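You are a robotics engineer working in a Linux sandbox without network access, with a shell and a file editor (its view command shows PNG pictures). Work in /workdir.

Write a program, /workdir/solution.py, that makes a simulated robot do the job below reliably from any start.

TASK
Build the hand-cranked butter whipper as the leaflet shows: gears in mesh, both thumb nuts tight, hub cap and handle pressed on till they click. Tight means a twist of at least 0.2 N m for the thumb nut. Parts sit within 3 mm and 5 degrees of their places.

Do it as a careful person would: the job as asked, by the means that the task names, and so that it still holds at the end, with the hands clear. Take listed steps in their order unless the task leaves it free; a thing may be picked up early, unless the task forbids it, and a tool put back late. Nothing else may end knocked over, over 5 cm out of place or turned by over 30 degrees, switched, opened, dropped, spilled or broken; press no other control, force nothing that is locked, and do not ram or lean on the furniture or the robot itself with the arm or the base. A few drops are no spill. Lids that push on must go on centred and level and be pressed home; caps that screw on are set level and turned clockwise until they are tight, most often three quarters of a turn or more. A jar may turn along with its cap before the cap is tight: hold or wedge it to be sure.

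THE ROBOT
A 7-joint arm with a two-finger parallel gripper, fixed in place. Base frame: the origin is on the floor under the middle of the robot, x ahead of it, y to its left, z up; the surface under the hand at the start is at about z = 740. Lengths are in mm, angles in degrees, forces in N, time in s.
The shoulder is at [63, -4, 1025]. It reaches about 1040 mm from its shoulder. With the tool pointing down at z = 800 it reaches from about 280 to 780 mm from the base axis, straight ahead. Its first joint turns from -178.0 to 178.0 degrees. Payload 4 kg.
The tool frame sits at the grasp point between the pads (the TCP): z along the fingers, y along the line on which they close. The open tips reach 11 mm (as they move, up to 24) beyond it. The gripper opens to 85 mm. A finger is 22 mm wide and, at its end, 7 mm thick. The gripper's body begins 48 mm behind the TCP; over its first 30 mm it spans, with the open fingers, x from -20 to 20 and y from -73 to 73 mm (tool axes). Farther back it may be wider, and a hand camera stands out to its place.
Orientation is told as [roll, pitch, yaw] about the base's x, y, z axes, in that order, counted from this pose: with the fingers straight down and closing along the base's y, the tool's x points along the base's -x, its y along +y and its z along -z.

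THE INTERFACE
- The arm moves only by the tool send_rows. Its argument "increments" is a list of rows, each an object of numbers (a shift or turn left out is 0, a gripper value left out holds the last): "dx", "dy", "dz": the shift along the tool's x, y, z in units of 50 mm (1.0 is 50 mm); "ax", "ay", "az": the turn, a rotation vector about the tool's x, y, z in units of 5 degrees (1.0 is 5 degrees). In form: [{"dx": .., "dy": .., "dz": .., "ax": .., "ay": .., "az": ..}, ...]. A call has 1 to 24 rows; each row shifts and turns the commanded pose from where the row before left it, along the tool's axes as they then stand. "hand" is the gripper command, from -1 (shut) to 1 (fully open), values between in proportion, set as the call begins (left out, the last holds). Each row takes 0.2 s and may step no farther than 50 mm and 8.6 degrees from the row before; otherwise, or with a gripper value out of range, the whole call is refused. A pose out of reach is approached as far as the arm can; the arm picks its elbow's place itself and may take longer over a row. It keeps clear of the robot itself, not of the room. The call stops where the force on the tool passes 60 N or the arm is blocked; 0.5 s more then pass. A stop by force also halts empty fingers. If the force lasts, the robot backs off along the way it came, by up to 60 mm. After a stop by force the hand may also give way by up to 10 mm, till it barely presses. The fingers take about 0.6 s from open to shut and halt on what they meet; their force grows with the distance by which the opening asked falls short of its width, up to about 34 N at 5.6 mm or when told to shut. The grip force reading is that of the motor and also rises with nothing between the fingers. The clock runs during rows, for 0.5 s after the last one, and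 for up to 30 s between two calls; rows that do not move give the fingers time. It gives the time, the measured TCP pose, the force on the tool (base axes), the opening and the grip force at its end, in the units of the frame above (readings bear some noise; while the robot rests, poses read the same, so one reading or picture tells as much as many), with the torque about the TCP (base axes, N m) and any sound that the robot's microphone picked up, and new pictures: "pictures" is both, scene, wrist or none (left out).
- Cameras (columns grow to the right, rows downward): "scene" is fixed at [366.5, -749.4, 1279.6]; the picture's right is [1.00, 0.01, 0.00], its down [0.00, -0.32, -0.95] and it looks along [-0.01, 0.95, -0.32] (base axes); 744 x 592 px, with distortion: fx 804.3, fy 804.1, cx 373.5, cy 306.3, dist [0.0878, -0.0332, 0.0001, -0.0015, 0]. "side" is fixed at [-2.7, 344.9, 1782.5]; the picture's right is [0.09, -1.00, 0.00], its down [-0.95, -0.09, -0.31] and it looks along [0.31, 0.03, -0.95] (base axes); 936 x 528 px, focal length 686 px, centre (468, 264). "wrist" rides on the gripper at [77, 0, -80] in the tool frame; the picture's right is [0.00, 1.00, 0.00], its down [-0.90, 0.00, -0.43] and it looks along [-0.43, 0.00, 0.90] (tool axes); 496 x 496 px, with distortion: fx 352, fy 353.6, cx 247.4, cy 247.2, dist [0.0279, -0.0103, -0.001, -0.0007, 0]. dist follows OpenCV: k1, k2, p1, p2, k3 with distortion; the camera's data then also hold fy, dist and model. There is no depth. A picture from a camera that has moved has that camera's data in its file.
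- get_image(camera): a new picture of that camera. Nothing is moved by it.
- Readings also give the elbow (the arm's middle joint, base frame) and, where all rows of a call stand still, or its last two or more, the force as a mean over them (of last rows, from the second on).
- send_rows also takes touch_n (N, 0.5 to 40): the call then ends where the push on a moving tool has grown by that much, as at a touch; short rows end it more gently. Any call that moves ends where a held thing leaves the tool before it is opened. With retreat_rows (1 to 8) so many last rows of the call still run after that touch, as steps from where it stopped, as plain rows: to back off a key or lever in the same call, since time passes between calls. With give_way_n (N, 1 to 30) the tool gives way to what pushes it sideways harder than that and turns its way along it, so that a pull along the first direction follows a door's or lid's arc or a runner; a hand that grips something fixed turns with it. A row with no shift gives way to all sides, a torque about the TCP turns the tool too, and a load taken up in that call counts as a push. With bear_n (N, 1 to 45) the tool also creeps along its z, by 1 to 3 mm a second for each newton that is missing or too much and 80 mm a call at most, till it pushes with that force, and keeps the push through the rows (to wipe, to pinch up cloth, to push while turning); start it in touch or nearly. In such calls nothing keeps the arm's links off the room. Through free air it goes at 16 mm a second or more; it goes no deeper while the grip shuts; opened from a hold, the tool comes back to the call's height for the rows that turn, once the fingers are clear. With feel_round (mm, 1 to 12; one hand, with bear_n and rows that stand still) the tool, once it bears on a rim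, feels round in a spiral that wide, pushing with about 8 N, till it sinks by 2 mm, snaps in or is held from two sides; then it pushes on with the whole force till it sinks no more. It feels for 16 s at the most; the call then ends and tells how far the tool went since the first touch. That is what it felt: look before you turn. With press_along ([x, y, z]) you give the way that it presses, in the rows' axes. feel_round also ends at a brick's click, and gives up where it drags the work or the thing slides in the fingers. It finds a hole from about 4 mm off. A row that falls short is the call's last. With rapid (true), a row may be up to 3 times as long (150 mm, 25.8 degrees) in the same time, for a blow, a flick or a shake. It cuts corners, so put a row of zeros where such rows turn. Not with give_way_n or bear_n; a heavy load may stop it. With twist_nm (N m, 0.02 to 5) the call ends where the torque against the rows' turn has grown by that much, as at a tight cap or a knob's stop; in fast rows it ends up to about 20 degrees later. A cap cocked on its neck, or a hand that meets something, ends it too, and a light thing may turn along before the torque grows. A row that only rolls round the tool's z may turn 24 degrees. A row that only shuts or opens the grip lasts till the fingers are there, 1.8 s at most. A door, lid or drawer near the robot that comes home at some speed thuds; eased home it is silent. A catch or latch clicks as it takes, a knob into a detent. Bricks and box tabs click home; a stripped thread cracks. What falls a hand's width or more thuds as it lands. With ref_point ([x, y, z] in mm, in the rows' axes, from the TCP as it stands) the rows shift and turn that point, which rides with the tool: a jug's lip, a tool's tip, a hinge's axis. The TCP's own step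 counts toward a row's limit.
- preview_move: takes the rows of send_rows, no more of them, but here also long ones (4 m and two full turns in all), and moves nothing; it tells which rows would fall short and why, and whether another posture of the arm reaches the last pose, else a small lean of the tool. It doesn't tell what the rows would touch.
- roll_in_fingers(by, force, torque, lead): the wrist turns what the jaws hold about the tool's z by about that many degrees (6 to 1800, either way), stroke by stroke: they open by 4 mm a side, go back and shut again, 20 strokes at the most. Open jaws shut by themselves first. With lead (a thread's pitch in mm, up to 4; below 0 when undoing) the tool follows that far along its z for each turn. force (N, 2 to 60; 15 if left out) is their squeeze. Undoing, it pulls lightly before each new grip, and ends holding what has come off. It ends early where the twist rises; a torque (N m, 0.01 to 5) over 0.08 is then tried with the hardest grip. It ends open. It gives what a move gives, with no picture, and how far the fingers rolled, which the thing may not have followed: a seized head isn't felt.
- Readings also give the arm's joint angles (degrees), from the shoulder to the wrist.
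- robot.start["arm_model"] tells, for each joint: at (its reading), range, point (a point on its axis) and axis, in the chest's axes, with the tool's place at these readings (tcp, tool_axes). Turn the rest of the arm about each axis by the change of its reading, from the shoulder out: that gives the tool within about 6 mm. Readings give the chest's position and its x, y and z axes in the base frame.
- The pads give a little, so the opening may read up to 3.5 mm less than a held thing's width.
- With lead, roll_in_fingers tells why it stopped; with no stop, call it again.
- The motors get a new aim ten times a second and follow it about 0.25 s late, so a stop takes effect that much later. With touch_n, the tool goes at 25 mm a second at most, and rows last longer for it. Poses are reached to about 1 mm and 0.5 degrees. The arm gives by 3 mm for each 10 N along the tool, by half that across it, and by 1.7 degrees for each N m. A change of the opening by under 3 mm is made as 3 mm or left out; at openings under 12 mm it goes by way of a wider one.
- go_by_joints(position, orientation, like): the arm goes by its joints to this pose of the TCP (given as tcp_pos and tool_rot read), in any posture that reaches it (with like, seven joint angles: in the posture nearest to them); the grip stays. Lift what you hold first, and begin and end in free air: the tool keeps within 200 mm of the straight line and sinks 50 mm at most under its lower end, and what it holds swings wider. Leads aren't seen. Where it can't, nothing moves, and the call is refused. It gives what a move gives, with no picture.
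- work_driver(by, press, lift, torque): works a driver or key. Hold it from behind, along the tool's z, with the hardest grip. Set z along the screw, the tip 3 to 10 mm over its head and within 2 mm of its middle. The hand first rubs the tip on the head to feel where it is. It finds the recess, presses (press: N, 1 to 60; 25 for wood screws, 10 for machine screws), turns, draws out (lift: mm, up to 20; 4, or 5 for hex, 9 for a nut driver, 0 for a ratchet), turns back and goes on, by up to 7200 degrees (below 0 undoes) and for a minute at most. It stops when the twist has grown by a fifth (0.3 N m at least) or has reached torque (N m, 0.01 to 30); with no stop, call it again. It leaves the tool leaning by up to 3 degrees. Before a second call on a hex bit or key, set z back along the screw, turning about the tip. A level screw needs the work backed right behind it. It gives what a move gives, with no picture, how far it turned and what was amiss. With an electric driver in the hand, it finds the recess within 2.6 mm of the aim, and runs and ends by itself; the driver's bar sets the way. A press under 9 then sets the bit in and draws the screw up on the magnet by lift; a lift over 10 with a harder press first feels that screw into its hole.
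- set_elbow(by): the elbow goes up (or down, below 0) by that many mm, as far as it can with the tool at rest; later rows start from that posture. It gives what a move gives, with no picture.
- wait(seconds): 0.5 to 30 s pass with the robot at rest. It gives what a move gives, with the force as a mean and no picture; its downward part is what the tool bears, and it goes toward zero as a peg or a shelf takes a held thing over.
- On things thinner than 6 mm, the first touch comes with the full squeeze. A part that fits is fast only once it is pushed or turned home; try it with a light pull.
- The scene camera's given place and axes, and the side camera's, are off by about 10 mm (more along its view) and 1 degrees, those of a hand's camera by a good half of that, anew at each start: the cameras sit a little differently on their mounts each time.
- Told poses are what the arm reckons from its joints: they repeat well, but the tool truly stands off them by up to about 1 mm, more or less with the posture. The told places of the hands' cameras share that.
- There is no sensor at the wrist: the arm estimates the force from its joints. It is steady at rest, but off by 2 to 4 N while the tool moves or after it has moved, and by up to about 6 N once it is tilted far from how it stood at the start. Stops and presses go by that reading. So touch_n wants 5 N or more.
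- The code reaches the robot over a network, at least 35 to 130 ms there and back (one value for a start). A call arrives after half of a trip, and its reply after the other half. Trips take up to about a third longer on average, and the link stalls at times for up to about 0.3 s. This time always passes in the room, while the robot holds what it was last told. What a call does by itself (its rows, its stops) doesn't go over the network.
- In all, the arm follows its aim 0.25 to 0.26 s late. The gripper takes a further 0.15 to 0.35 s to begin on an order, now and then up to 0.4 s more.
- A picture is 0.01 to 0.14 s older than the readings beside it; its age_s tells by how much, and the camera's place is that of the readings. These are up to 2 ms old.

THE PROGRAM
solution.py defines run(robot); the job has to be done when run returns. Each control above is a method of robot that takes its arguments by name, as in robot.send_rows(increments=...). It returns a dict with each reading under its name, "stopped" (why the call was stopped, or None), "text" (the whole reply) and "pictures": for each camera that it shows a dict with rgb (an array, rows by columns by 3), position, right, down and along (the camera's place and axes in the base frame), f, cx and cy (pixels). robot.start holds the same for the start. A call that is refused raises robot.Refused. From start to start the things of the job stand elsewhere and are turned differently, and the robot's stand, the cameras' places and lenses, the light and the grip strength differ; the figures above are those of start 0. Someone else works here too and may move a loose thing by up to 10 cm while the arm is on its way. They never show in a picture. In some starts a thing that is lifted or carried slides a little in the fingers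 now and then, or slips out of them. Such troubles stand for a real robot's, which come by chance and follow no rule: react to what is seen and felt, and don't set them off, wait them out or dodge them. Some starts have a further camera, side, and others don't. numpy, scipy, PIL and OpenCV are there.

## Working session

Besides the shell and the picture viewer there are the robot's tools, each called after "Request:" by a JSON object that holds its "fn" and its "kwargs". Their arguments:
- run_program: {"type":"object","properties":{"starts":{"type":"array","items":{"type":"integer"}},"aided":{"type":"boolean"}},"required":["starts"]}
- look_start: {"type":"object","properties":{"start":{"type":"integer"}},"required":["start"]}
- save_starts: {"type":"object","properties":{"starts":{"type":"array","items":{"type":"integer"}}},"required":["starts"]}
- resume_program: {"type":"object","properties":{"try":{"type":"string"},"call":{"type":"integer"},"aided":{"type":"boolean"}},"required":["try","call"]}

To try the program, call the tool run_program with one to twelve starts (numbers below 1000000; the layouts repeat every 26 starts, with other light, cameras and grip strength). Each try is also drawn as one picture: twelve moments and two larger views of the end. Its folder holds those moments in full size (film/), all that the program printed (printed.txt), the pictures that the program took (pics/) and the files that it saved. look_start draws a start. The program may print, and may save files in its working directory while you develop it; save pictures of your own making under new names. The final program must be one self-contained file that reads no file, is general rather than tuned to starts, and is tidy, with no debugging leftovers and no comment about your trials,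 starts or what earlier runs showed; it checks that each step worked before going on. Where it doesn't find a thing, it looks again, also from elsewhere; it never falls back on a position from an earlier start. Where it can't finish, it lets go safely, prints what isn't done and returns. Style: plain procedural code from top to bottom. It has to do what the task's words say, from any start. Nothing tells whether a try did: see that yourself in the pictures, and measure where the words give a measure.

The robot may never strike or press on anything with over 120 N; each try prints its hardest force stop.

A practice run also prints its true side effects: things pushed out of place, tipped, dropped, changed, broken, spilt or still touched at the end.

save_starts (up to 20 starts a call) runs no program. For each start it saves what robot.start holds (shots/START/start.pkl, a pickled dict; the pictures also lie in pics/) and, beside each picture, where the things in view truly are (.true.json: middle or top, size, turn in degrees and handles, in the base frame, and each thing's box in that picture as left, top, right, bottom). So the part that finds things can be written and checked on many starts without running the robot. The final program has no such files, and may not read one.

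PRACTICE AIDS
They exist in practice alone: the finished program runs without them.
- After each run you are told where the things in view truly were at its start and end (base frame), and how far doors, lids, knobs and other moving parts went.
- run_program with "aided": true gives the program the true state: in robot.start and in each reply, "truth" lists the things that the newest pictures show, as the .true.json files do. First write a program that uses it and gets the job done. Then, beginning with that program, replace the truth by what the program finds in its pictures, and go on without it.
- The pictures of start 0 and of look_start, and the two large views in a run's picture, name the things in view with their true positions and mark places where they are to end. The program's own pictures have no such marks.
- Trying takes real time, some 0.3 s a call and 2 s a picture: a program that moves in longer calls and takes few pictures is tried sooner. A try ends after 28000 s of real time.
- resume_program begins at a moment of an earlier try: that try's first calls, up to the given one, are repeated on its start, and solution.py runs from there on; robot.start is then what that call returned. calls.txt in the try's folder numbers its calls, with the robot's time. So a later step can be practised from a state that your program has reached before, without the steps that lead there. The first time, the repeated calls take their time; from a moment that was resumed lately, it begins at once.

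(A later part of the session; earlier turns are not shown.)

```bash
cd /workdir && cat src/50_motion.py src/60_planning.py
```

```text
# ---------------------------------------------------------------- moving the arm

LEAST_STRETCH, FULL_STRETCH = 275.0, 730.0  # from the shoulder to the wrist
TRAVEL_HEIGHT = TABLE + 200  # of the empty hand's lowest point
TRAVEL_RADIUS = 590.0


def arm_for(tool):
    """The arm's stretch, and the wrist's twist, bend and roll for a tool pose, with the elbow up."""
    wrist = tool[:3, 3] - HAND_LENGTH * tool[:3, 2] - SHOULDER
    stretch, out = norm(wrist), unit(wrist)
    cos = np.clip((FOREARM ** 2 + stretch ** 2 - UPPER_ARM ** 2) / (2 * FOREARM * stretch), -1, 1)
    forearm = cos * out - np.sqrt(1 - cos ** 2) * unit([0, 0, 1] - out[2] * out)
    side = unit(np.array([-out[1], out[0], 0]))
    x, y, z = forearm @ tool[:3, :3]
    twist = np.degrees(np.arctan2(side @ tool[:3, 2], np.cross(side, forearm) @ tool[:3, 2]))
    roll = np.degrees(np.arctan2(y, x))
    if abs(twist) > 60:  # the wrist bends sideways or backwards, and its first and last joints share the roll
        roll = wrap(roll - twist)
    return SimpleNamespace(stretch=stretch, twist=twist, bend=np.degrees(np.arccos(min(z, 1))), roll=roll)


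def within_reach(tool):
    """The pose, drawn in towards the robot or pushed out as far as the arm needs."""
    outwards = polar(azimuth(tool), 0, 0)[:3, 0]
    for _ in range(150):
        arm = arm_for(tool)
        if LEAST_STRETCH <= arm.stretch <= FULL_STRETCH and arm.bend < 113:
            break
        tool = at(*outwards * (2 if arm.stretch < LEAST_STRETCH else -2)) @ tool
    return tool


def lean_and_yaw(tool):
    """Splits the tool's orientation into a lean (rotation vector) and a yaw that follows the wrist's roll."""
    axis = np.cross([0, 0, -1], tool[:3, 2])
    lean = unit(axis) * np.degrees(np.arctan2(norm(axis), -tool[2, 2]))
    about = azimuth(tool) + arm_for(tool).roll - 180
    return np.r_[lean, about + wrap(yaw_of(turn(*-lean) @ tool @ DOWN) - about)]


def line(start, end, step=45.0, angle=7.5):
    """Tool poses from start to end, at most step mm and angle degrees apart."""
    first, last, shift = lean_and_yaw(start), lean_and_yaw(end), end[:3, 3] - start[:3, 3]
    turning = norm(last[:3] - first[:3]) + abs(last[3] - first[3])
    count = int(np.ceil(max(norm(shift) / step, turning / angle, 1)))
    poses = []
    for share in np.arange(1, count + 1) / count:
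        now = first + share * (last - first)
        poses.append(at(*start[:3, 3] + share * shift) @ turn(*now[:3]) @ turn(z=now[3]) @ DOWN)
    return poses


def straight_to(goal, step=45.0):
    return [within_reach(pose) for pose in line(S.aim, goal, step)]


def upwards(height):
    return straight_to(raised(S.aim, height), 15)


def rows_for(poses):
    rows = []
    for start, end in zip([S.aim] + poses, poses):
        change = inv(start) @ end
        amounts = np.r_[change[:3, 3] / 50, rotvec(change) / 5].tolist()
        rows.append(dict(zip(('dx', 'dy', 'dz', 'ax', 'ay', 'az'), amounts)))
    return rows


def note(reply):
    S.reply, S.tool = reply, tool_of(reply)
    S.heard += str(reply.get('heard', ''))


def send(poses, gap=None, pictures='none', **guards):
    """Moves through the poses. Returns False where one of the guards stopped the move."""
    if gap is not None:
        guards['hand'] = float(np.clip(gap / 42.5 - 1, -1, 1))
    for first in range(0, len(poses), 24):
        batch = poses[first:first + 24]
        wanted = pictures if first + 24 >= len(poses) else 'none'
        note(S.robot.send_rows(increments=rows_for(batch), pictures=wanted, **guards))
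        S.aim, stopped = batch[-1], S.reply['stopped']
        missed = norm((S.aim - S.tool)[:3, 3])
        if stopped and "row's line" in stopped:
            S.aim = at_level(S.aim, S.tool)
        elif stopped or 'out of reach' in S.reply['text']:
            S.aim = S.tool
        if S.held and gap is None and abs(S.reply['finger_gap'] - S.held.gap) > min(2.5, 0.7 * S.held.gap):
            S.held.pose, S.held.lost, S.held = S.tool @ S.held.grip, True, None
            raise Trouble('it slipped out of the fingers')
        if stopped and ('touch_n' in guards or 'twist_nm' in guards):
            return False
        if stopped or 'out of reach' in S.reply['text'] and missed > 8:
            S.shunned.append(poses[-1])
            raise Trouble(stopped or 'a pose was out of reach')
    return True


def set_gap(gap):
    send([S.aim], gap)


def look(poses=(), gap=None):
    """Moves through the poses in free air and takes a picture."""
    poses = list(poses) or [S.aim]
    send(poses + poses[-1:], gap, 'wrist')
    view = view_of(S.reply)
    S.camera_places.append(inv(view.tool) @ view.told)
    place = np.mean(S.camera_places, axis=0)
    place[:3, :3] = Rotation.from_matrix(place[:3, :3]).as_matrix()
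    S.tool = view.tool = view.told @ inv(place)  # the camera's pose is told more finely than the TCP's
    miss = inv(S.aim) @ S.tool
    S.aim = S.aim @ nudge(0.25 * np.r_[miss[:3, 3], rotvec(miss)])  # most of a miss is scatter, the rest is drift
    return view


def overhead(tool):
    """The pose above this one at which the hand clears all that stands on the table."""
    return raised(tool, max(0.0, TRAVEL_HEIGHT - apply(tool, hand_points(40))[:, 2].min()))


def unbent(tool):
    """The pose, set upright if the wrist bends sideways or backwards, which it must undo before it swings round."""
    return at(*tool[:3, 3], lean_and_yaw(tool)[3]) @ DOWN if abs(arm_for(tool).twist) > 60 else tool


def route(goal):
    """Poses that lead up, round the robot and down to the goal."""
    ends = [overhead(unbent(S.aim)), overhead(unbent(goal))]
    if apart(*ends) > 150:
        ends[1:1] = [polar(azimuth(end), min(0, TRAVEL_RADIUS - radius(end)), 0) @ inv(polar(azimuth(end), 0, 0)) @ end
                     for end in ends]
    poses = [S.aim]
    for corner in [overhead(S.aim), *ends, overhead(goal), goal]:
        if not np.allclose(corner, poses[-1], atol=1e-3):
            poses += line(poses[-1], corner)
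    return [within_reach(pose) for pose in poses[1:]]


def cells_of(points):
    columns, rows = np.clip(np.int32((points[:, :2] - MAP_CORNER) / CELL + 0.5), 0, np.array(MAP_SIZE) - 1).T
    return rows, columns


def skyline():
    """A map of the heights at which the hand and its load pass safely over what stands on the table."""
    foreign = S.foreign.data + np.outer(S.foreign.data[:, 2] >= TABLE + LEVELS[-1], [0, 0, 75]) + [0, 0, 10]
    points = np.vstack([foreign] + [apply(t.pose, SHAPES[t.name].skin) for t in all_but(S.held)])
    tops = np.full(MAP_SIZE[::-1], TABLE + 15, np.float32)
    np.maximum.at(tops, cells_of(points), points[:, 2])
    return cv2.dilate(tops, cv2.getStructuringElement(cv2.MORPH_ELLIPSE, (21, 21))) + 12


def cleared(tool, points, tops):
    """The pose, raised until the points that ride with the tool are above the skyline."""
    for _ in range(50):
        tool = within_reach(tool)
        placed = apply(tool, points)
        if (placed[:, 2] >= tops[cells_of(placed)]).all():
            break
        tool = raised(tool, 5)
    return tool


def carrying(goal):
    """Poses that carry the held part gently to the goal, no higher than the things on the way ask for."""
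    points = np.vstack([hand_points(S.held.gap), apply(S.held.grip, SHAPES[S.held.name].skin[::20])])
    tops = skyline()
    poses = line(S.aim, cleared(S.aim, points, tops), 25)
    for corner in (unbent(S.aim), unbent(goal), goal):
        for pose in line(poses[-1], at_level(corner, poses[-1]), 25, 7):
            pose = cleared(at_level(pose, poses[-1]), points, tops)
            if pose[2, 3] > poses[-1][2, 3] + 6:
                poses += line(poses[-1], at_level(poses[-1], pose), 25)
            poses += line(poses[-1], pose, 30)
    return [within_reach(pose) for pose in poses + line(poses[-1], goal, 25)]


# ---------------------------------------------------------------- choosing a grasp

def box_points(low, high, spacing):
    """Points on the faces of a box."""
    sides = [np.linspace(a, b, int((b - a) / spacing) + 2) for a, b in zip(low, high)]
    points = np.stack(np.meshgrid(*sides), -1).reshape(-1, 3)
    return points[((points == low) | (points == high)).any(1)]


def hand_points(gap):
    """Points on the hand's surface, in the tool's frame. The fingertips may come close to what lies below them."""
    boxes = finger_boxes(gap)[:4]
    boxes[0, 1] += 1, 0, -1.5
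    finger = np.vstack([box_points(*box, spacing) for box, spacing in zip(boxes, (3, 4, 5, 7))])
    body = [box_points(*box, 8) for box in (([-30, -40, -95], [30, 40, -48]), ([38, -25, -128], [105, 25, -73]),
                                            ([-60, -25, -130], [-30, 25, -82]), ([35, -48, -168], [83, 48, -126]))]
    wrist = [np.column_stack([ring(42.0, np.arange(0, 360, 15)), np.full(24, z)]) for z in range(-300, -85, 12)]
    return np.vstack([finger, finger * [1, -1, 1]] + body + wrist)


ANY_YAW = np.arange(0, 360, 15)
ASTRIDE_A_GAP = np.arange(15, 360, 30)  # each pad meets two teeth of twelve
LEANS = (0, 8, -8, 16, -16, 24, -24, 32, 40)
STEEP_LEANS = (-55, -45, -30, -22, -15, 0, 15, 25, 35, 45, 55)
ABOVE_PART = 45.0
CLASH = 200  # the cost of a pose in which the hand would touch something


def hold(width, spots, yaws=ANY_YAW, leans=LEANS):
    """How a part is held: its width there, and upright frames at the fingertips' depth, closing along their y."""
    return SimpleNamespace(width=width, frames=[spot @ turn(z=yaw) for spot in spots for yaw in yaws], leans=leans)


HOLDS = {
    'bowl': hold(3, [turn(z=yaw) @ at(0, 44.8, 48) for yaw in ANY_YAW], (0, 180)),
    'beater': hold(10.2, [at(z=52)]),
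    'lid': hold(7.8, [at(RED_X, 0, 21)]),
    'pinion': hold(26.9, [at(z=2)], ASTRIDE_A_GAP),
    'blue gear': hold(26.9, [at(z=12.5)], ASTRIDE_A_GAP),
    'red gear': hold(18, [at(z=20)]),
    'sleeve': hold(17, [at(z=11)]),
    'bar': hold(28, [at(x, 0, z) for x in (0, -12) for z in (-1, 0.8)], (0, 180), LEANS[:7]),
    'nut': hold(27, [at(z=2.5)]),
    'crank': hold(28, [at(z=1.5)], (0, 180)),
    'cap': hold(20, [at(z=2)]),
    'handle': hold(26, [at(z=17)]),
}

# Where a part that is not upright may be pinched; these frames lie midway between the pads.
PINCHES = {
    'beater': hold(10.2, [at(z=58)], ANY_YAW[:12]),
    'lid': hold(26, [at(-POST_X, 0, 3), at(POST_X, 0, 3)], [0]),
    'pinion': hold(26.9, [at(z=5)], ASTRIDE_A_GAP[:6]),
    'blue gear': hold(50.6, [at(z=5)], ANY_YAW[:12]),
    'red gear': hold(58.6, [at(z=5)], ANY_YAW[:12]),
    'sleeve': hold(17, [at(z=16)], ANY_YAW[:12]),
    'nut': hold(27, [at(z=8)], ANY_YAW[:12]),
    'cap': hold(20, [at(z=6)], ANY_YAW[:12]),
    'handle': hold(26, [at(z=22.5)], ANY_YAW[:12]),
}


def hold_lying(thing):
    """How a part is held that is not upright: from above, across those of its pinches that lie most nearly level."""
    pinch, floor, spots = PINCHES[thing.name], max(TABLE, floor_of(thing.name, thing.pose)), []
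    slopes = [abs(np.degrees(np.arcsin((thing.pose @ frame)[2, 1]))) for frame in pinch.frames]
    for frame, slope in zip(pinch.frames, slopes):
        if slope < min(slopes) + 16:
            across = thing.pose @ frame
            depth = min(11, across[2, 3] - floor - 2 - slope / 2) + 24 - fingertip(pinch.width)
            spots.append(frame @ turn(y=np.degrees(np.arctan2(across[2, 0], across[2, 2]))) @ at(z=-depth))
    return hold(pinch.width, spots, (0, 180), STEEP_LEANS)


def tool_at(frame, lean):
    """The tool's pose with its fingertips at the frame, leaning about the line on which they close."""
    corner_drop = 7 * abs(np.sin(np.radians(lean)))
    deeper = np.sign(lean) * 5 * (abs(lean) > 40)  # or only the pads' corners would hold
    return frame @ at(-deeper, 0, corner_drop) @ DOWN @ turn(y=lean) @ at(np.clip(lean / 2, -4, 4), 0, -24.2)


def strain(tool, rise):
    """The cost of a pose for the arm, which must also be able to rise from it."""
    arm, risen, lean = arm_for(tool), arm_for(raised(tool, rise)), 180 - tilt_of(tool)
    forward, sideways = ring(arm.bend, abs(arm.twist))[0]
    awkward = [lean / 12, arm.roll / 50, max(0, risen.stretch - 690, 330 - arm.stretch) / 12,
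               max(0, risen.bend - 95, 20 - arm.bend) / 6, np.clip(0.2 * sideways - forward, 0, sideways) / 4]
    failures = sum(apart(tool, other) < 30 and norm((tool - other)[:3, :3]) < 0.6 for other in S.shunned)
    beyond = [risen.stretch - FULL_STRETCH, LEAST_STRETCH - arm.stretch, risen.bend - 112, lean - 80,
              abs(arm.roll) - (150 if abs(arm.twist) > 50 else 170)]
    return np.square(awkward).sum() + 80 * failures + sum(300 + 20 * excess for excess in beyond if excess > 0)


def crowding(obstacles, tool, hand):
    """The cost of the hand's nearness to the table, to known things and to foreign ones."""
    points, cost = apply(tool, hand), 0.0
    for tree, limit in ((obstacles, np.inf), (S.foreign, 120)):
        gaps = np.minimum(tree.query(points, distance_upper_bound=14)[0], points[:, 2] - TABLE)
        nearest = np.maximum(np.sort(gaps)[:8], 0)
        cost = max(cost, min(limit, 10 * np.exp(-nearest / 2).sum() + CLASH * (nearest[0] < 1.3)))
    return cost


def crowding_from_above(obstacles, tool, hand):
    return max(crowding(obstacles, raised(tool, z), hand) for z in (0, 10, 22, 45, 75))


def open_gap(width):
    return max(width + 12, 22)


def loose_gap(width):
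    return max(width + 6, 16)


def turnovers(name, frame):
    """Poses on the free spot in which a part, held at the frame, is turned towards upright; each with a cost."""
    skin, options = SHAPES[name].skin, []
    tipping = np.degrees(np.arctan2(skin[:, 1].max(), skin[:, 2].mean()))
    for angle in (-120, -105, -90, 0, 90, 105, 120):
        stance = resting(name, turn(y=angle) @ inv(frame))
        cost = tilt_of(stance) if tilt_of(stance) < tipping - 8 else 150 + 3 * abs(tilt_of(stance) - 90)
        options += [(at(*S.free_spot, TABLE + height, yaw) @ stance, cost + 2 * height)
                    for yaw in range(0, 360, 30) for height in (0, 6, 12)]
    return options


def choose_grasp(thing, seats, rise, hovering=False):
    """The best way to take a thing and bring it to one of the seats, each a (pose, cost), or else to turn it over."""
    how = hold_lying(thing) if tilt_of(thing.pose) > 45 else HOLDS[thing.name]
    here, there = obstacles_of([thing, *all_but(thing)]), obstacles_of(all_but(thing))
    opened, loosened = hand_points(open_gap(how.width)), hand_points(loose_gap(how.width))
    options = []
    for frame in how.frames:
        for lean in how.leans:
            grasp = tool_at(frame, lean)
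            tool = thing.pose @ grasp
            detour = hovering * min(12, (apart(tool, S.aim) + norm(rotvec(inv(S.aim) @ tool))) / 4)
            options.append((strain(tool, ABOVE_PART) + detour, frame, grasp))
    best, known = SimpleNamespace(cost=np.inf), {}
    for cost, frame, grasp in sorted(options, key=lambda option: option[0]):
        if cost >= best.cost:
            break
        ends = [(cost + extra + strain(seat @ grasp, rise), seat)
                for seat, extra in seats or turnovers(thing.name, frame) if cost + extra < best.cost]
        ends = sorted([end for end in ends if end[0] < best.cost], key=lambda end: end[0])
        crowded = crowding_from_above(here, thing.pose @ grasp, opened) if ends else 0
        for total, seat in ends:
            if total + crowded < best.cost:
                key = (np.round(seat @ grasp, 2) + 0.0).tobytes()
                if key not in known:
                    known[key] = crowding(there, seat @ grasp, loosened)
                if total + crowded + known[key] < best.cost:
                    best = SimpleNamespace(cost=total + crowded + known[key], hemmed_in=crowded >= CLASH, thing=thing,
                                           frame=frame, grasp=grasp, width=how.width, seat=seat, seats=seats, rise=rise)
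    return best


def choose_shove(thing):
    """Where the shut fingers start and end to slide a part into the open, or None if they have no room anywhere."""
    skin, hand = apply(thing.pose, SHAPES[thing.name].skin[::5]), hand_points(0)
    here, there, options = obstacles_of(S.things), obstacles_of(all_but(thing)), []
    leans = [turn(), *[turn(*lean) for lean in ring(25, np.arange(0, 360, 45))]]
    for angle in range(0, 360, 20):
        way = at(*skin[:, :2].mean(0), max(TABLE, skin[:, 2].min()) + 7, angle)
        rear = apply(inv(way), skin)[:, 0].min()
        room = sum(min(25, there.query(skin + 45 * way[:3, 0] + [0, 0, z])[0].min()) for z in (8, 30))
        for attitude in [lean @ turn(z=yaw) @ DOWN for lean in leans for yaw in range(0, 360, 45)]:
            tools = [way @ at(rear + x) @ attitude @ at(z=-fingertip(0)) for x in (-20, 0, 20, 40)]
            options.append((strain(tools[0], ABOVE_PART) - room, tools))
    for cost, tools in sorted(options, key=lambda option: option[0]):
        free = cost < 100 and all(crowding(there, tool, hand) < 15 for tool in tools)
        if free and crowding_from_above(here, tools[0], hand) < 15:
            dbg('  shove', cost, (inv(S.base.pose) @ tools[0])[:3, 3], (inv(S.base.pose) @ tools[-1])[:3, 3], 180 - tilt_of(tools[0]))
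            return tools[0], tools[-1]
    return None
```

```bash
cd /workdir && cat src/70_survey.py src/80_taking.py
```

```text
# ---------------------------------------------------------------- looking over the table

def vantage(angle, distance, z=1085.0, lean=25.0, yaw=180.0):
    """A tool pose for looking; at a lean of 25 degrees the camera looks straight down."""
    return polar(angle, distance, z) @ turn(z=yaw) @ DOWN @ turn(y=lean)


def look_from(vantages):
    return [look(route(pose), 85) for pose in vantages]


def sweep(shift=0):
    """Pictures of the whole table within reach: an outer row and an inner one."""
    outer = [vantage(angle - shift, 585, 1085 + 4 * shift) for angle in np.linspace(-24, 81, 8)]
    inner = [vantage(angle - shift, 420, 1050 + 4 * shift) for angle in np.linspace(-15, 80, 6)]
    return look_from(inner[::-1] + outer)


def take_normal_posture():
    joints = S.reply['joint angles']
    if abs(joints[2]) > 35 or abs(joints[4]) > 60 or min(joints[3], joints[5]) < 0:
        angle = float(np.clip(azimuth(S.tool), 0, 70))
        goal = vantage(angle, 560, 1085)
        orientation = Rotation.from_matrix((goal @ DOWN)[:3, :3]).as_euler('xyz', degrees=True)
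        if S.aim[2, 3] < 1010:
            send(upwards(1030 - S.aim[2, 3]))
        with suppress(S.robot.Refused):
            note(S.robot.go_by_joints(position=goal[:3, 3].tolist(), orientation=orientation.tolist(),
                                      like=[angle, 20, 0, 70, 0, 65, 0]))
            S.aim = S.tool


def look_all_round(base):
    """Pictures of the base from four sides and from straight above."""
    angle, distance = azimuth(base), min(radius(base), 640)
    poses = [vantage(angle, distance, TABLE + 225, 0, 180 + roll) for roll in (-115, -40, 40, 115)]
    return look_from(poses + [vantage(angle, distance - 30, TABLE + 230)])


def calibrate(base, far_views):
    """Learns how the camera sits on the hand from pictures of the base. Returns the base's pose."""
    views = look_all_round(base)
    base = spot_base(views)
    if base is not None:
        base = fit_mount(views, base, [6, 6, 6, 0.6, 0.6, 0.6, 8, 8, 0, 4], (16, 12, 10, 8, 6, 5))
        for used in (views, views + far_views, views + far_views):
            base = fit_mount(used, base)
        share = min(agreement('base', base, [view]) for view in views)
        dbg('calibration', share, S.mount[:3, 3], rotvec(S.mount))
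        if share > 0.35:
            return base
    S.mount = np.eye(4)
    return None


def survey_table():
    """Calibrates the camera, and finds the parts and what stands near them."""
    missing = [step.name for step in STEPS] + ['leaflet']
    views = []
    for shift in (0, 7, -7):
        views = views[-14:] + sweep(shift)
        if not S.calibrated:
            rough = spot_base(views[-14:])
            pose = None if rough is None else calibrate(rough, views[-14:])
            if pose is None:
                views = []
                continue
            S.base, S.calibrated = SimpleNamespace(name='base', pose=pose, built=True, lost=False), True
            S.things, S.table_tone = [S.base], table_tone(views, pose)
        maps = level_maps(views)
        S.table = table_in(maps)
        missing = find_things(missing, views, maps, vacant(S.table))
        map_the_rest(maps)
        dbg('survey, missing', missing)
        if set(missing) <= {'leaflet'}:
            return
    if not S.calibrated:
        raise Missing('the base is nowhere to be seen')


def search(name, stray=None):
    """Looks for a part about the place of the stray one, on the whipper, then all over the table. Lists its find."""
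    known, S.things = S.things, all_but(stray)
    near = stray.pose if stray else S.base.pose
    angle, distance = np.clip(azimuth(near), -20, 72), np.clip(radius(near) - 40, 400, 585)
    close = [vantage(angle + side, distance - 50 * (side == 0), 1050) for side in (-11, 0, 11)]
    views = []
    for shift, strictness in ((None, 1.0), (0, 0.95), (7, 0.8)):
        views += look_from(close) if shift is None else sweep(shift)
        maps = level_maps(views)
        area = S.open_table if shift else vacant(S.free_table if stray else S.open_table) & (maps.seen[0] > 1.5)
        found = not find_things([name], views, maps, area, strictness, tumbled=True)
        if found or shift is None and find_on_whipper(name, look_all_round(S.base.pose)):
            dbg('found again', name, S.things[-1].pose[:3, 3], 'tilt', tilt_of(S.things[-1].pose), 'from', near[:3, 3])
            return S.things[-1:]
    S.things = known
    return []


# ---------------------------------------------------------------- taking a part

def screens(thing):
    """The shapes and poses of the other things that may hide part of this one."""
    return [(SHAPES[other.name], other.pose) for other in all_but(thing)
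            if other.name != 'leaflet' and (other is S.held or apart(other.pose, thing.pose) < 130)]


def lower(goal, force=6.0, beyond=3.0):
    """Goes straight down to the goal and a little beyond, up to a touch. Returns how far above the goal it ends."""
    above = at_level(goal, S.aim)
    send(line(S.aim, above) + line(above, raised(goal, -beyond), 4), touch_n=force)
    return S.tool[2, 3] - goal[2, 3]


def go_up():
    height = overhead(S.aim)[2, 3] - S.aim[2, 3]
    if height > 1:
        send(upwards(height))


def loose_parts(name):
    """The parts of that name that still lie on the table, after a search for those whose place is unknown."""
    for thing in [thing for thing in S.things if thing.lost]:
        S.tried_in_vain.append(thing.pose)
        if not search(thing.name, thing):
            raise Missing(f'the {thing.name} is nowhere to be seen')
    found = [thing for thing in S.things if thing.name == name and not thing.built] or search(name)
    if not found:
        raise Missing(f'the {name} is nowhere to be seen')
    return found


def settle_either_way_up(thing, view):
    """Fits a part that looks much the same on its head as on its foot."""
    poses = sorted([thing.pose, thing.pose @ at(z=height_of(thing.name)) @ turn(x=180)], key=tilt_of)
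    on_foot, on_head = [settle(thing.name, pose, [view], screens(thing)) for pose in poses]
    dbg('  way up', on_foot[1], on_head[1], agreement(thing.name + ' foot', on_head[0], [view]))
    return on_head if agreement(thing.name + ' foot', on_head[0], [view]) > 0.22 else on_foot


def confirm(thing, view):
    """Corrects a loose part's pose from a close view, or finds that it is gone."""
    expected = thing.pose
    if thing.name + ' foot' in SHAPES and abs(expected[2, 2]) > 0.7:
        pose, share = settle_either_way_up(thing, view)
    else:
        pose, share = settle(thing.name, expected, [view], screens(thing))
    dbg('  confirm', thing.name, view.index, share, (pose - thing.pose)[:3, 3], wrap(yaw_of(pose) - yaw_of(thing.pose)))
    if share < 0.36 or share < 0.5 and not coloured_like(thing.name, pose, [view]):
        raise Trouble('it is no longer where it was')
    thing.pose, thing.lost = pose, False
    if abs(tilt_of(pose) - tilt_of(expected)) > 90:
        raise Trouble('it stands the other way up')


def shove(thing):
    """Slides a part that the fingers cannot get round out into the open."""
    way = choose_shove(thing)
    if way:
        send(route(raised(way[0], ABOVE_PART)), 0)
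        if lower(way[0], 7, 0) < 4:
            send(line(S.aim, way[1], 5), touch_n=10)
            send(line(S.aim, way[0], 10)[:1])


def approach(plan):
    """Brings the open fingers over a loose part and looks at it. Returns the plan, made anew for what it shows."""
    for _ in range(3):
        above = raised(plan.thing.pose @ plan.grasp, ABOVE_PART)
        dbg(plan.thing.name, 'plan', plan.cost, above[:3, 3], 'lean', 180 - tilt_of(above), 'rolls', arm_for(above).roll, arm_for(plan.seat @ plan.grasp).roll)
        plan.thing.lost = True  # until the picture shows it
        if strain(plan.thing.pose @ plan.grasp, ABOVE_PART) > 550:
            raise Trouble('it seems to lie out of reach')
        if plan.hemmed_in:
            shove(plan.thing)
            raise Trouble('the fingers have no room round it')
        confirm(plan.thing, look(route(above), open_gap(plan.width)))
        plan = choose_grasp(plan.thing, plan.seats, plan.rise, hovering=True)
        change = inv(above) @ raised(plan.thing.pose @ plan.grasp, ABOVE_PART)
        if norm(change[:3, 3]) < 16 and norm(rotvec(change)) < 20:
            break
    return plan


def pick_up(plan):
    """Takes and lifts a part. Returns the seat that suits the grasp."""
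    plan = approach(plan)
    thing, expected = plan.thing, plan.thing.pose
    goal = expected @ plan.grasp
    send(straight_to(raised(goal, ABOVE_PART - 5)))
    left = lower(goal, 7, 0)
    view = look()
    pose, share = fit(thing.name, expected, [view], [1.5, 1.5, 0.3, 0, 0, 2], screens(thing), COARSE)
    dbg('  around', view.index, 'left', left, share, (pose - expected)[:3, 3], (view.tool - goal)[:3, 3])
    if left > 2.5 or apart(pose, expected) > 2.5 or share < 0.3:
        thing.lost = share < 0.15
        raise Trouble('the fingers did not get round it')
    set_gap(0)
    if abs(S.reply['finger_gap'] - plan.width) > 2.5:
        raise Trouble('the fingers did not close on it')
    off_centre = (inv(view.tool) @ pose @ plan.frame)[1, 3]
    thing.grip, thing.frame = at(y=-off_centre) @ inv(view.tool) @ pose, plan.frame
    thing.gap, thing.home, thing.share, S.held = S.reply['finger_gap'], pose, share, thing
    check_grip(look(upwards(35)), [1, 0.7, 0.3, 0.7, 1.5, 2])
    return plan.seat


SLIDES = [at(), at(z=-3), at(z=-7), at(4), at(-4), turn(y=7), turn(y=-7)]


def check_grip(view, spreads=(0.5, 0.3, 0.3, 0.4, 0.7, 1)):
    """Measures how the held part sits in the fingers; it may have slid."""
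    thing = S.held
    expected = view.tool @ thing.grip
    pivot = expected @ thing.frame @ at(z=6)
    pose, share = fit(thing.name, expected, [view], spreads, pivot=pivot)
    if share < 0.88 * thing.share:
        guesses = [pivot @ slide @ inv(pivot) @ expected for slide in SLIDES]
        slid, better = best_of(fit(thing.name, guess, [view], [3, 0.5, 3, 1, 5, 4], (), COARSE, pivot)
                               for guess in guesses)
        dbg('  slid?', share, better, (inv(pivot) @ slid @ inv(expected) @ pivot)[:3, 3], rotvec(inv(pivot) @ slid @ inv(expected) @ pivot))
        if better > share + 0.14:
            pose, share = slid, better
    dbg('  grip', view.index, share, (inv(pivot) @ pose @ inv(expected) @ pivot)[:3, 3], rotvec(inv(pivot) @ pose @ inv(expected) @ pivot), 'gap', view.gap)
    thing.pose, thing.grip, thing.share = pose, inv(view.tool) @ pose, share


def let_go():
    """Stops pressing, opens the fingers a little and takes the hand up."""
    gap, S.held = loose_gap(S.reply['finger_gap']), None
    send([at_level(S.aim, S.tool)], gap)
    go_up()


def put_down(pose):
    """Sets the held part down on the table."""
    thing = S.held
    check_grip(look(carrying(raised(pose @ inv(thing.grip), 25))))
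    lower(pose @ inv(thing.grip), beyond=5)
    thing.pose = pose
    let_go()


def find_free_spot():
    """The middle of a free stretch of the table within easy reach."""
    free = vacant(S.free_table) & ~footprint('base', S.base.pose, 40)
    room = np.minimum(cv2.distanceTransform(np.uint8(free), cv2.DIST_L2, 5) * CELL, 100)
    out = (map_cells() - SHOULDER[:2]) @ [1, 1j]
    merit = room - np.abs(np.abs(out) - 560) / 6 - np.abs(np.angle(out, deg=True) - 30) / 4
    dbg('  free spot', map_cells().reshape(-1, 2)[merit.argmax()], room.ravel()[merit.argmax()])
    return map_cells().reshape(-1, 2)[merit.argmax()]


def stopovers(plan):
    """Poses on a free stretch of the table, each with the cost of taking the part from there to its seat."""
    name, spot = plan.thing.name, find_free_spot()
    twins = [SimpleNamespace(name=name, pose=at(*spot, TABLE, yaw) @ stance)
             for stance in KINDS[name].stances if stance is not ON_REST for yaw in range(0, 360, 30)]
    return [(twin.pose, choose_grasp(twin, plan.seats, plan.rise).cost) for twin in twins]


def turn_over(thing):
    """Lets a part that has tumbled down on a free stretch of the table, as nearly upright as the hand can."""
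    S.free_spot = find_free_spot()
    plan = choose_grasp(thing, None, 25)
    dbg('  turn over', thing.name, plan.cost, tilt_of(thing.pose), '->', tilt_of(plan.seat), 'leans', 180 - tilt_of(thing.pose @ plan.grasp), 180 - tilt_of(plan.seat @ plan.grasp))
    put_down(pick_up(plan))
    thing.lost = not search(thing.name, thing)


def fetch(name, seats, rise):
    """Takes a part so that it can go to one of the seats, setting it down on the way if no single grasp will do."""
    for _ in range(4):
        parts = [thing for thing in loose_parts(name) if not has_tumbled(name, thing.pose)]
        if parts:
            break
        turn_over(loose_parts(name)[0])
    else:
        raise Trouble('it does not stay upright')
    plan = min([choose_grasp(thing, seats, rise) for thing in parts], key=lambda plan: plan.cost)
    if plan.cost > 150:
        detour = choose_grasp(plan.thing, stopovers(plan), 25)
        dbg('  detour', plan.cost, detour.cost)
        if detour.cost < plan.cost - 30:
            put_down(pick_up(detour))
            plan = choose_grasp(plan.thing, seats, rise)
    return pick_up(plan)
```

```bash
cd /workdir && cat src/85_setting.py; cat dev/build.sh; cat dev/x_drop.py
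```

```text
# ---------------------------------------------------------------- setting a part on

def step_of(name, host, spot, z, entry, period=0, mate=None, twist=0, rise=0):
    """A part goes to a spot of its host, z over the table and entry mm below where it first meets what takes it.

    It fits at every period degrees (0: at any turn) from the turn of its mate, or else of its host; where it
    sticks, it is tried twist degrees further. It is lined up rise mm over its seat.
    """
    return SimpleNamespace(name=name, host=host, spot=spot, z=z, entry=entry, period=period, mate=mate, twist=twist,
                           rise=rise or entry + 14)


STEPS = [
    step_of('bowl', 'base', (0, 0), 14, 5, rise=30),
    step_of('beater', 'bowl', (0, 0), 20, 17, rise=72),
    step_of('lid', 'base', (0, 0), 84, 50, 180),
    step_of('pinion', 'lid', (0, 0), 90, 10, 60, 'beater', 10, rise=38),
    step_of('blue gear', 'lid', BLUE_XY, 90.3, 25, 360 / 24, 'pinion', 2.5),
    step_of('red gear', 'lid', (RED_X, 0), 103, 21, 360 / 28, 'blue gear', 2.2),
    step_of('sleeve', 'base', (-POST_X, 0), 90, 44),
    step_of('sleeve', 'base', (POST_X, 0), 90, 44),
    step_of('bar', 'base', (0, 0), 116, 41, 360),
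    step_of('nut', 'base', (-POST_X, 0), 129.3, 4.7),
    step_of('nut', 'base', (POST_X, 0), 129.3, 4.7, rise=30),
    step_of('crank', 'red gear', (0, 0), 138.5, 19, 60, twist=3),
    step_of('cap', 'red gear', (0, 0), 150.5, 6.5),
    step_of('handle', 'crank', (CRANK_LENGTH, 0, 24), 147.5, 14),
]
PRESSED = ('cap', 'handle')
DROOP = at(9) @ turn(y=3.6) @ at(-9)  # the crank tips over the edge of the hub until it rests on the nut


def built(name):
    return next(thing for thing in S.things if thing.name == name and thing.built)


def seats(step):
    """The poses in which the step's part fits, each with a cost."""
    x, y = (built(step.host).pose @ at(*step.spot))[:2, 3]
    mate = built(step.mate or step.host).pose
    yaw = yaw_of(mate) if step.period else 0
    if step.name in ('blue gear', 'red gear'):  # a gap faces a tooth of the mate's twelve
        towards = np.degrees(np.arctan2(y - mate[1, 3], x - mate[0, 3]))
        yaw = towards + 180 + (0.5 - (yaw - towards) / 30) * step.period
    poses = [at(x, y, TABLE + step.z, yaw + angle) for angle in np.arange(0, 359, step.period or 15)]
    off_line = [wrap(yaw_of(pose) - yaw_of(S.base.pose)) for pose in poses]
    if step.name == 'lid':  # the crank's side should be within easy reach
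        return [(pose, (max(0, radius(pose @ at(POST_X)) - 640) / 6) ** 2) for pose in poses]
    if step.name == 'red gear':  # its hexagon should let the crank lie along the bar
        return [(pose, abs(wrap(off, 60)) / 3) for pose, off in zip(poses, off_line)]
    return [(pose, 0) for pose, off in zip(poses, off_line) if step.name != 'crank' or abs(off) <= 30]


def shift_whipper(change):
    for thing in S.things:
        if thing.built:
            thing.pose = change @ thing.pose


def fit_whipper(view, spread, spans):
    """How far all that is built has moved as one, and the share of its edges that the view bears out."""
    parts = [thing for thing in S.things if thing.built]
    edges = [(view, visible_edges(view, SHAPES[part.name], part.pose, screens(part))) for part in parts]
    eye, rests = inv(camera_of(view)) @ S.base.pose, [inv(S.base.pose) @ part.pose for part in parts]
    values, share = adjust(lambda v: edges, lambda v: [eye @ at(*v) @ rest for rest in rests],
                           [spread, spread, 0, 0.7 * spread], spans)
    return S.base.pose @ at(*values) @ inv(S.base.pose), share


def inspect_whipper():
    """Looks straight down on the whipper with the empty hand and measures where it stands. Returns the view."""
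    for attempt in range(3):
        view, = look_from([vantage(azimuth(S.base.pose), radius(S.base.pose) - 30, TABLE + 225)])
        change, share = fit_whipper(view, 3, COARSE)
        if share < 0.45:
            change, share = best_of([(change, share), fit_whipper(view, 10, (20, 16, 12, 10) + COARSE)])
        dbg('  whipper', view.index, share, (change @ S.base.pose - S.base.pose)[:3, 3], yaw_of(change))
        if share > 0.33 - 0.06 * attempt:  # a part that has fallen on it hides some of its edges
            shift_whipper(change)
            return view
        rough = spot_base(sweep(7 * attempt))
        if rough is not None:
            rough = rough @ turn(z=180 * (abs(wrap(yaw_of(rough) - yaw_of(S.base.pose))) > 90))
            shift_whipper(rough @ inv(S.base.pose))
    raise Missing('the whipper is nowhere to be seen')


def line_up(step, seat, height):
    """Holds the part over its seat and looks at both. Returns the seat as the picture shows it."""
    above = raised(seat @ inv(S.held.grip), height)
    view = look(carrying(above) if apart(above, S.aim) > 10 else straight_to(above, 15))
    check_grip(view)
    change, share = fit_whipper(view, 0.05, FINE)
    moved, better = fit_whipper(view, 3, COARSE)
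    dbg('  whipper', share, (change @ seat - seat)[:2, 3], yaw_of(change), 'free', better, (moved @ seat - seat)[:2, 3], yaw_of(moved))
    if max(share, better) < 0.15:
        raise Trouble('the whipper is no longer where it was')
    shift_whipper(moved if better > max(share + 0.15, 0.45) else change)
    seat = min([pose for pose, _ in seats(step)], key=lambda pose: abs(wrap(yaw_of(pose) - yaw_of(seat))))
    dbg('  off', (S.held.pose - seat)[:3, 3], rotvec(S.held.pose @ inv(seat)))
    return seat


def set_on(step, seat):
    """Lowers the held part on to its seat, feeling round for the way in where it stops short."""
    seat = line_up(step, seat, step.rise)
    left = step.entry
    for attempt in range(13):
        outside = left > step.entry - 4
        if attempt % 4 == 1 and outside:
            seat = line_up(step, seat, step.entry + 5)
        elif attempt:
            send(upwards(4))
        stray = ring(max(0, attempt - 1) ** 0.5 * (0.8 if outside else 0.3), 137.5 * attempt)[0]
        tried = at(*stray) @ seat @ turn(z=step.twist * (0, 1, -1, 2, -2, 3)[attempt % 6])
        left = lower(tried @ inv(S.held.grip), 6 + attempt // 3)
        dbg('  lowered', attempt, 'left', left, (S.tool @ S.held.grip - tried)[:2, 3], S.reply['contact_force'])
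        if left < 2 or step.name in PRESSED and left < step.entry - 5:
            return tried
    raise Trouble('it does not go on')


def check_seated(thing):
    """Makes sure that the part sits where it was let go, and measures how it and the gears have settled."""
    view, seat = inspect_whipper(), thing.pose
    pose, share = fit(thing.name, seat, [view], [1, 1, 2, 0, 0, 3], screens(thing), COARSE)
    dbg('  seated', share, (pose - seat)[:3, 3], wrap(yaw_of(pose) - yaw_of(seat)))
    if share < 0.3 or apart(pose, seat) > 4:
        known, thing.built = S.things, False
        if any(apart(found.pose, seat) > 4 for found in search(thing.name, thing)):
            raise Trouble('it has fallen off')
        S.things = known
    thing.built = True
    for part in S.things:
        if part is thing or part.built and part.name in ('lid', 'pinion', 'blue gear', 'red gear', 'crank'):
            spread = 0.7 if part is thing else 0.1
            turns = range(-9, 10, 3) if part.name == 'crank' else [0]  # its edges are easily taken for the bar's
            pose, share = best_of(fit(part.name, spun(part.pose, angle, part.pose), [view],
                                      [spread, spread, 0, 0, 0, 3], screens(part)) for angle in turns)
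            if share > 0.3:
                part.pose = pose


def fit_part(step):
    """Brings the step's part from the table to its seat. Returns the part."""
    seat = fetch(step.name, seats(step), step.rise)
    thing, S.heard = S.held, ''
    thing.pose = set_on(step, seat)
    if step.name == 'crank':
        angle = wrap(yaw_of(S.base.pose) - yaw_of(thing.pose))
        send(circling(at_level(S.aim, S.tool), angle, thing.pose, 0))
        thing.pose = spun(thing.pose, angle, thing.pose) @ DROOP
    let_go()
    check_seated(thing)
    if step.name == 'lid' and abs(wrap(yaw_of(thing.pose) - yaw_of(S.base.pose))) > 90:
        S.base.pose = S.base.pose @ turn(z=180)
    return thing


# ---------------------------------------------------------------- screwing and pressing

PITCH = 1.25
NUT_SEAT = TABLE + 122
NUT_GAP = 36
FIRM_GRIP = 34


def circling(tool, angle, pivot, climb, pace=15):
    """Poses that carry the tool round the pivot's vertical, at most pace degrees apart."""
    count = int(np.ceil(max(abs(angle), 1) / (pace if tilt_of(tool) > 179.5 else min(pace, 8))))
    return [raised(spun(tool, angle * k / count, pivot), climb * k / count) for k in range(1, count + 1)]


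def choose_stroke(nut):
    """The tool's pose at the start of a stroke on the seated nut, and how far it can turn from there."""
    obstacles, hand = obstacles_of(all_but(nut)), hand_points(NUT_GAP)
    frame, options = at(*nut.pose[:2, 3], NUT_SEAT + 3, azimuth(nut.pose) + 180), []
    for lean in (0, 8, 16, 24):
        tools = [tool_at(frame @ turn(z=angle), lean) for angle in range(120, -121, -15)]
        costs = [lean / 2 + strain(tool, 12) + crowding(obstacles, tool, hand) for tool in tools]
        for first in range(len(tools)):
            for count in range(3, min(13, len(tools) - first)):
                options.append((200 / count + max(costs[first:first + count + 1]), tools[first], 15 * count))
    dbg('  stroke plan', [(c, 180 - tilt_of(t), arm_for(t).roll, s) for c, t, s in [min(options, key=lambda option: option[0])]][0])
    return min(options, key=lambda option: option[0])[1:]


def stroke(nut, start, span, pace=15, **guards):
    """Grips the nut, turns it clockwise, lets go and turns back. Returns how far it went, and whether it resisted."""
    set_gap(0)
    if abs(S.reply['finger_gap'] - HOLDS['nut'].width) > 2.5:
        raise Trouble('the fingers did not close on the nut')
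    S.squeeze, height = S.reply['grasp_force'], nut.pose[2, 3] - NUT_SEAT
    resisted = not send(circling(S.aim, -span, nut.pose, -min(height, PITCH * span / 360) - 0.3, pace), **guards)
    turned = wrap(yaw_of(start) - yaw_of(S.tool) - 90) + 90
    dbg('  stroke', resisted, turned, 'z', (S.tool - raised(start, height))[:3, 3], S.reply['contact_force'], S.squeeze, S.reply['finger_gap'], S.reply['clock'])
    height = max(0, height - PITCH * turned / 360)
    nut.pose = at(*nut.pose[:2, 3], NUT_SEAT + height)
    set_gap(NUT_GAP)
    S.aim, again = at_level(S.aim, S.tool), raised(start, height)
    back = wrap(yaw_of(start) - yaw_of(S.aim) - 90) + 90
    send(circling(S.aim, back, nut.pose, again[2, 3] - S.aim[2, 3]) + [again])
    return turned, resisted


def tighten(nut):
    """Turns a nut down its thread until it resists twice, and then as hard as the pads hold."""
    start, span = choose_stroke(nut)
    first = raised(start, nut.pose[2, 3] - NUT_SEAT)
    send(route(raised(first, 12)), NUT_GAP)
    if lower(first, 7, 0) > 2.5:
        raise Trouble('the fingers did not get round the nut')
    left, stops = (nut.pose[2, 3] - NUT_SEAT) / PITCH * 360 + 60, 0
    while stops < 2 and left > -1200:
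        turned, resisted = stroke(nut, start, span, twist_nm=0.25)
        left -= max(turned, 30)
        stops = stops + 1 if resisted and turned < 40 and left < 0 else 0
    stroke(nut, start, 45)
    for _ in range(round(FIRM_GRIP - S.squeeze)):  # weak fingers slip early; a lasting twist draws the nut further on
        stroke(nut, start, 45, pace=2)
    go_up()
    view, seat = inspect_whipper(), at(*nut.pose[:2, 3], NUT_SEAT)
    pose = best_of(fit('nut', raised(seat, z), [view], [0.2, 0.2, 2, 0, 0, 0], screens(nut)) for z in (0, 3, 7))[0]
    dbg('  nut down', stops, int(2162 - left), (pose - seat)[:3, 3])
    nut.pose = seat
    if pose[2, 3] > NUT_SEAT + 3:
        nut.pose = pose
        raise Trouble('the nut has not gone down')


def clicked():
    return max(S.heard.rfind('snap'), S.heard.rfind('click')) > S.heard.rfind('pop')


def press_home(thing):
    """Presses on a part's top with the shut fingers until it clicks."""
    top = raised(thing.pose, height_of(thing.name))
    frame = at(*top[:3, 3], azimuth(top) + 180)
    obstacles, hand = obstacles_of(all_but(thing)), hand_points(0)
    goal = min([frame @ turn(z=yaw) @ DOWN @ turn(y=lean) @ at(z=-fingertip(0))
                for lean in (0, 4, 8, 12, 16) for yaw in range(-90, 91, 30)],
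               key=lambda tool: strain(tool, 12) + crowding(obstacles, tool, hand))
    send(route(raised(goal, 12)), 0)
    lower(goal, beyond=5)
    touching = S.aim
    for _ in range(8):
        if clicked() or abs(S.reply['contact_force'][2]) > 40:
            break
        send(line(S.aim, raised(S.aim, -4), 1.5))
        dbg('  press', (S.tool - goal)[:3, 3], S.reply['contact_force'])
    send(line(S.aim, raised(touching, 10), 8))
    go_up()
    check_seated(thing)
    if not clicked():
        raise Trouble('it did not click')


# ---------------------------------------------------------------- the job

def back_off():
    """Leaves the hand empty and clear of everything."""
    if S.held:
        put_down(S.held.home)
    elif overhead(S.aim)[2, 3] > S.aim[2, 3] + 1:
        let_go()


def build(step):
    """Does one step of the leaflet; after trouble it backs off, looks at the whipper and tries again."""
    thing, S.shunned = None, []
    for attempt in range(9):
        try:
            if attempt:
                back_off()
                if S.shunned:
                    take_normal_posture()
                inspect_whipper()
            if not (thing and thing.built):
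                thing = fit_part(step)
            if step.name == 'nut':
                tighten(thing)
            if step.name in PRESSED:
                press_home(thing)
            return
        except Missing:
            raise
        except Trouble as trouble:
            print(f'{step.name}: {trouble}')
            dbg('TROUBLE', step.name, trouble)
    raise Trouble(f'no way with the {step.name}')


def run(robot):
    S.robot, S.held, S.heard, S.things, S.camera_places = robot, None, '', [], []
    S.mount, S.calibrated, S.tried_in_vain, S.shunned = np.eye(4), False, [], []
    note(robot.start)
    S.aim = S.tool
    todo = list(STEPS)
    try:
        take_normal_posture()
        survey_table()
        while todo:
            build(todo[0])
            todo.pop(0)
    except (Trouble, robot.Refused) as trouble:
        print(f'Stopped ({trouble}). Not done:', ', '.join(step.name for step in todo))
        with suppress(Trouble, robot.Refused):
            back_off()
#!/bin/bash
# dev/build.sh [final | extra dev files...]
cd /workdir
if [ "$1" = final ]; then cat src/*.py | grep -v '^ *dbg(' > solution.py; else cat src/*.py "$@" dev/wrap.py > solution.py; fi
python -m py_compile solution.py && wc -l solution.py


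# ================================================================ DEV ONLY: parts are let fall on the way
import os, random, json
def _plan():
    for i, p in enumerate(json.load(open('/workdir/tmp/drop_plans.json'))):
        try: os.mkdir(f'/workdir/tmp/drop_lock/{i}'); return p
        except FileExistsError: pass
PLAN = _plan(); DROPS = {}
STEPS[:] = [s for i, s in enumerate(STEPS) if i <= PLAN['last'] and i not in PLAN.get('skip', [])]
def tighten(nut): pass
_line_up = line_up
def line_up(step, seat, height):
    key = (step.name, step.spot)
    if height == step.rise and step.name in PLAN['parts'] and DROPS.get(key, 0) < PLAN['times']:
        DROPS[key] = DROPS.get(key, 0) + 1
        poses = carrying(raised(seat @ inv(S.held.grip), height)); k = random.randrange(int(PLAN.get('from', 0) * len(poses)) + 1, len(poses) + 1)
        send(poses[:k]); thing = S.held; p = S.tool @ thing.grip
        send(poses[k:k + 2] or [S.aim], thing.gap + 8); thing.pose, thing.lost, S.held = S.tool @ thing.grip, True, None
        T = S.robot.get_image(camera='scene').get('truth') or []
        dbg('DROP', step.name, f'{k}/{len(poses)}', 'from', (inv(S.base.pose) @ p)[:3, 3], 'tilt', tilt_of(p), 'shot', len(DEV.shots), 'truth',
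            [(apply(inv(S.base.pose), np.array(t['centre'])).round(), t.get('tilt', 0)) for t in T if NAMES.get(t['name']) == step.name])
        raise Trouble('it slipped out of the fingers')
    return _line_up(step, seat, height)
```

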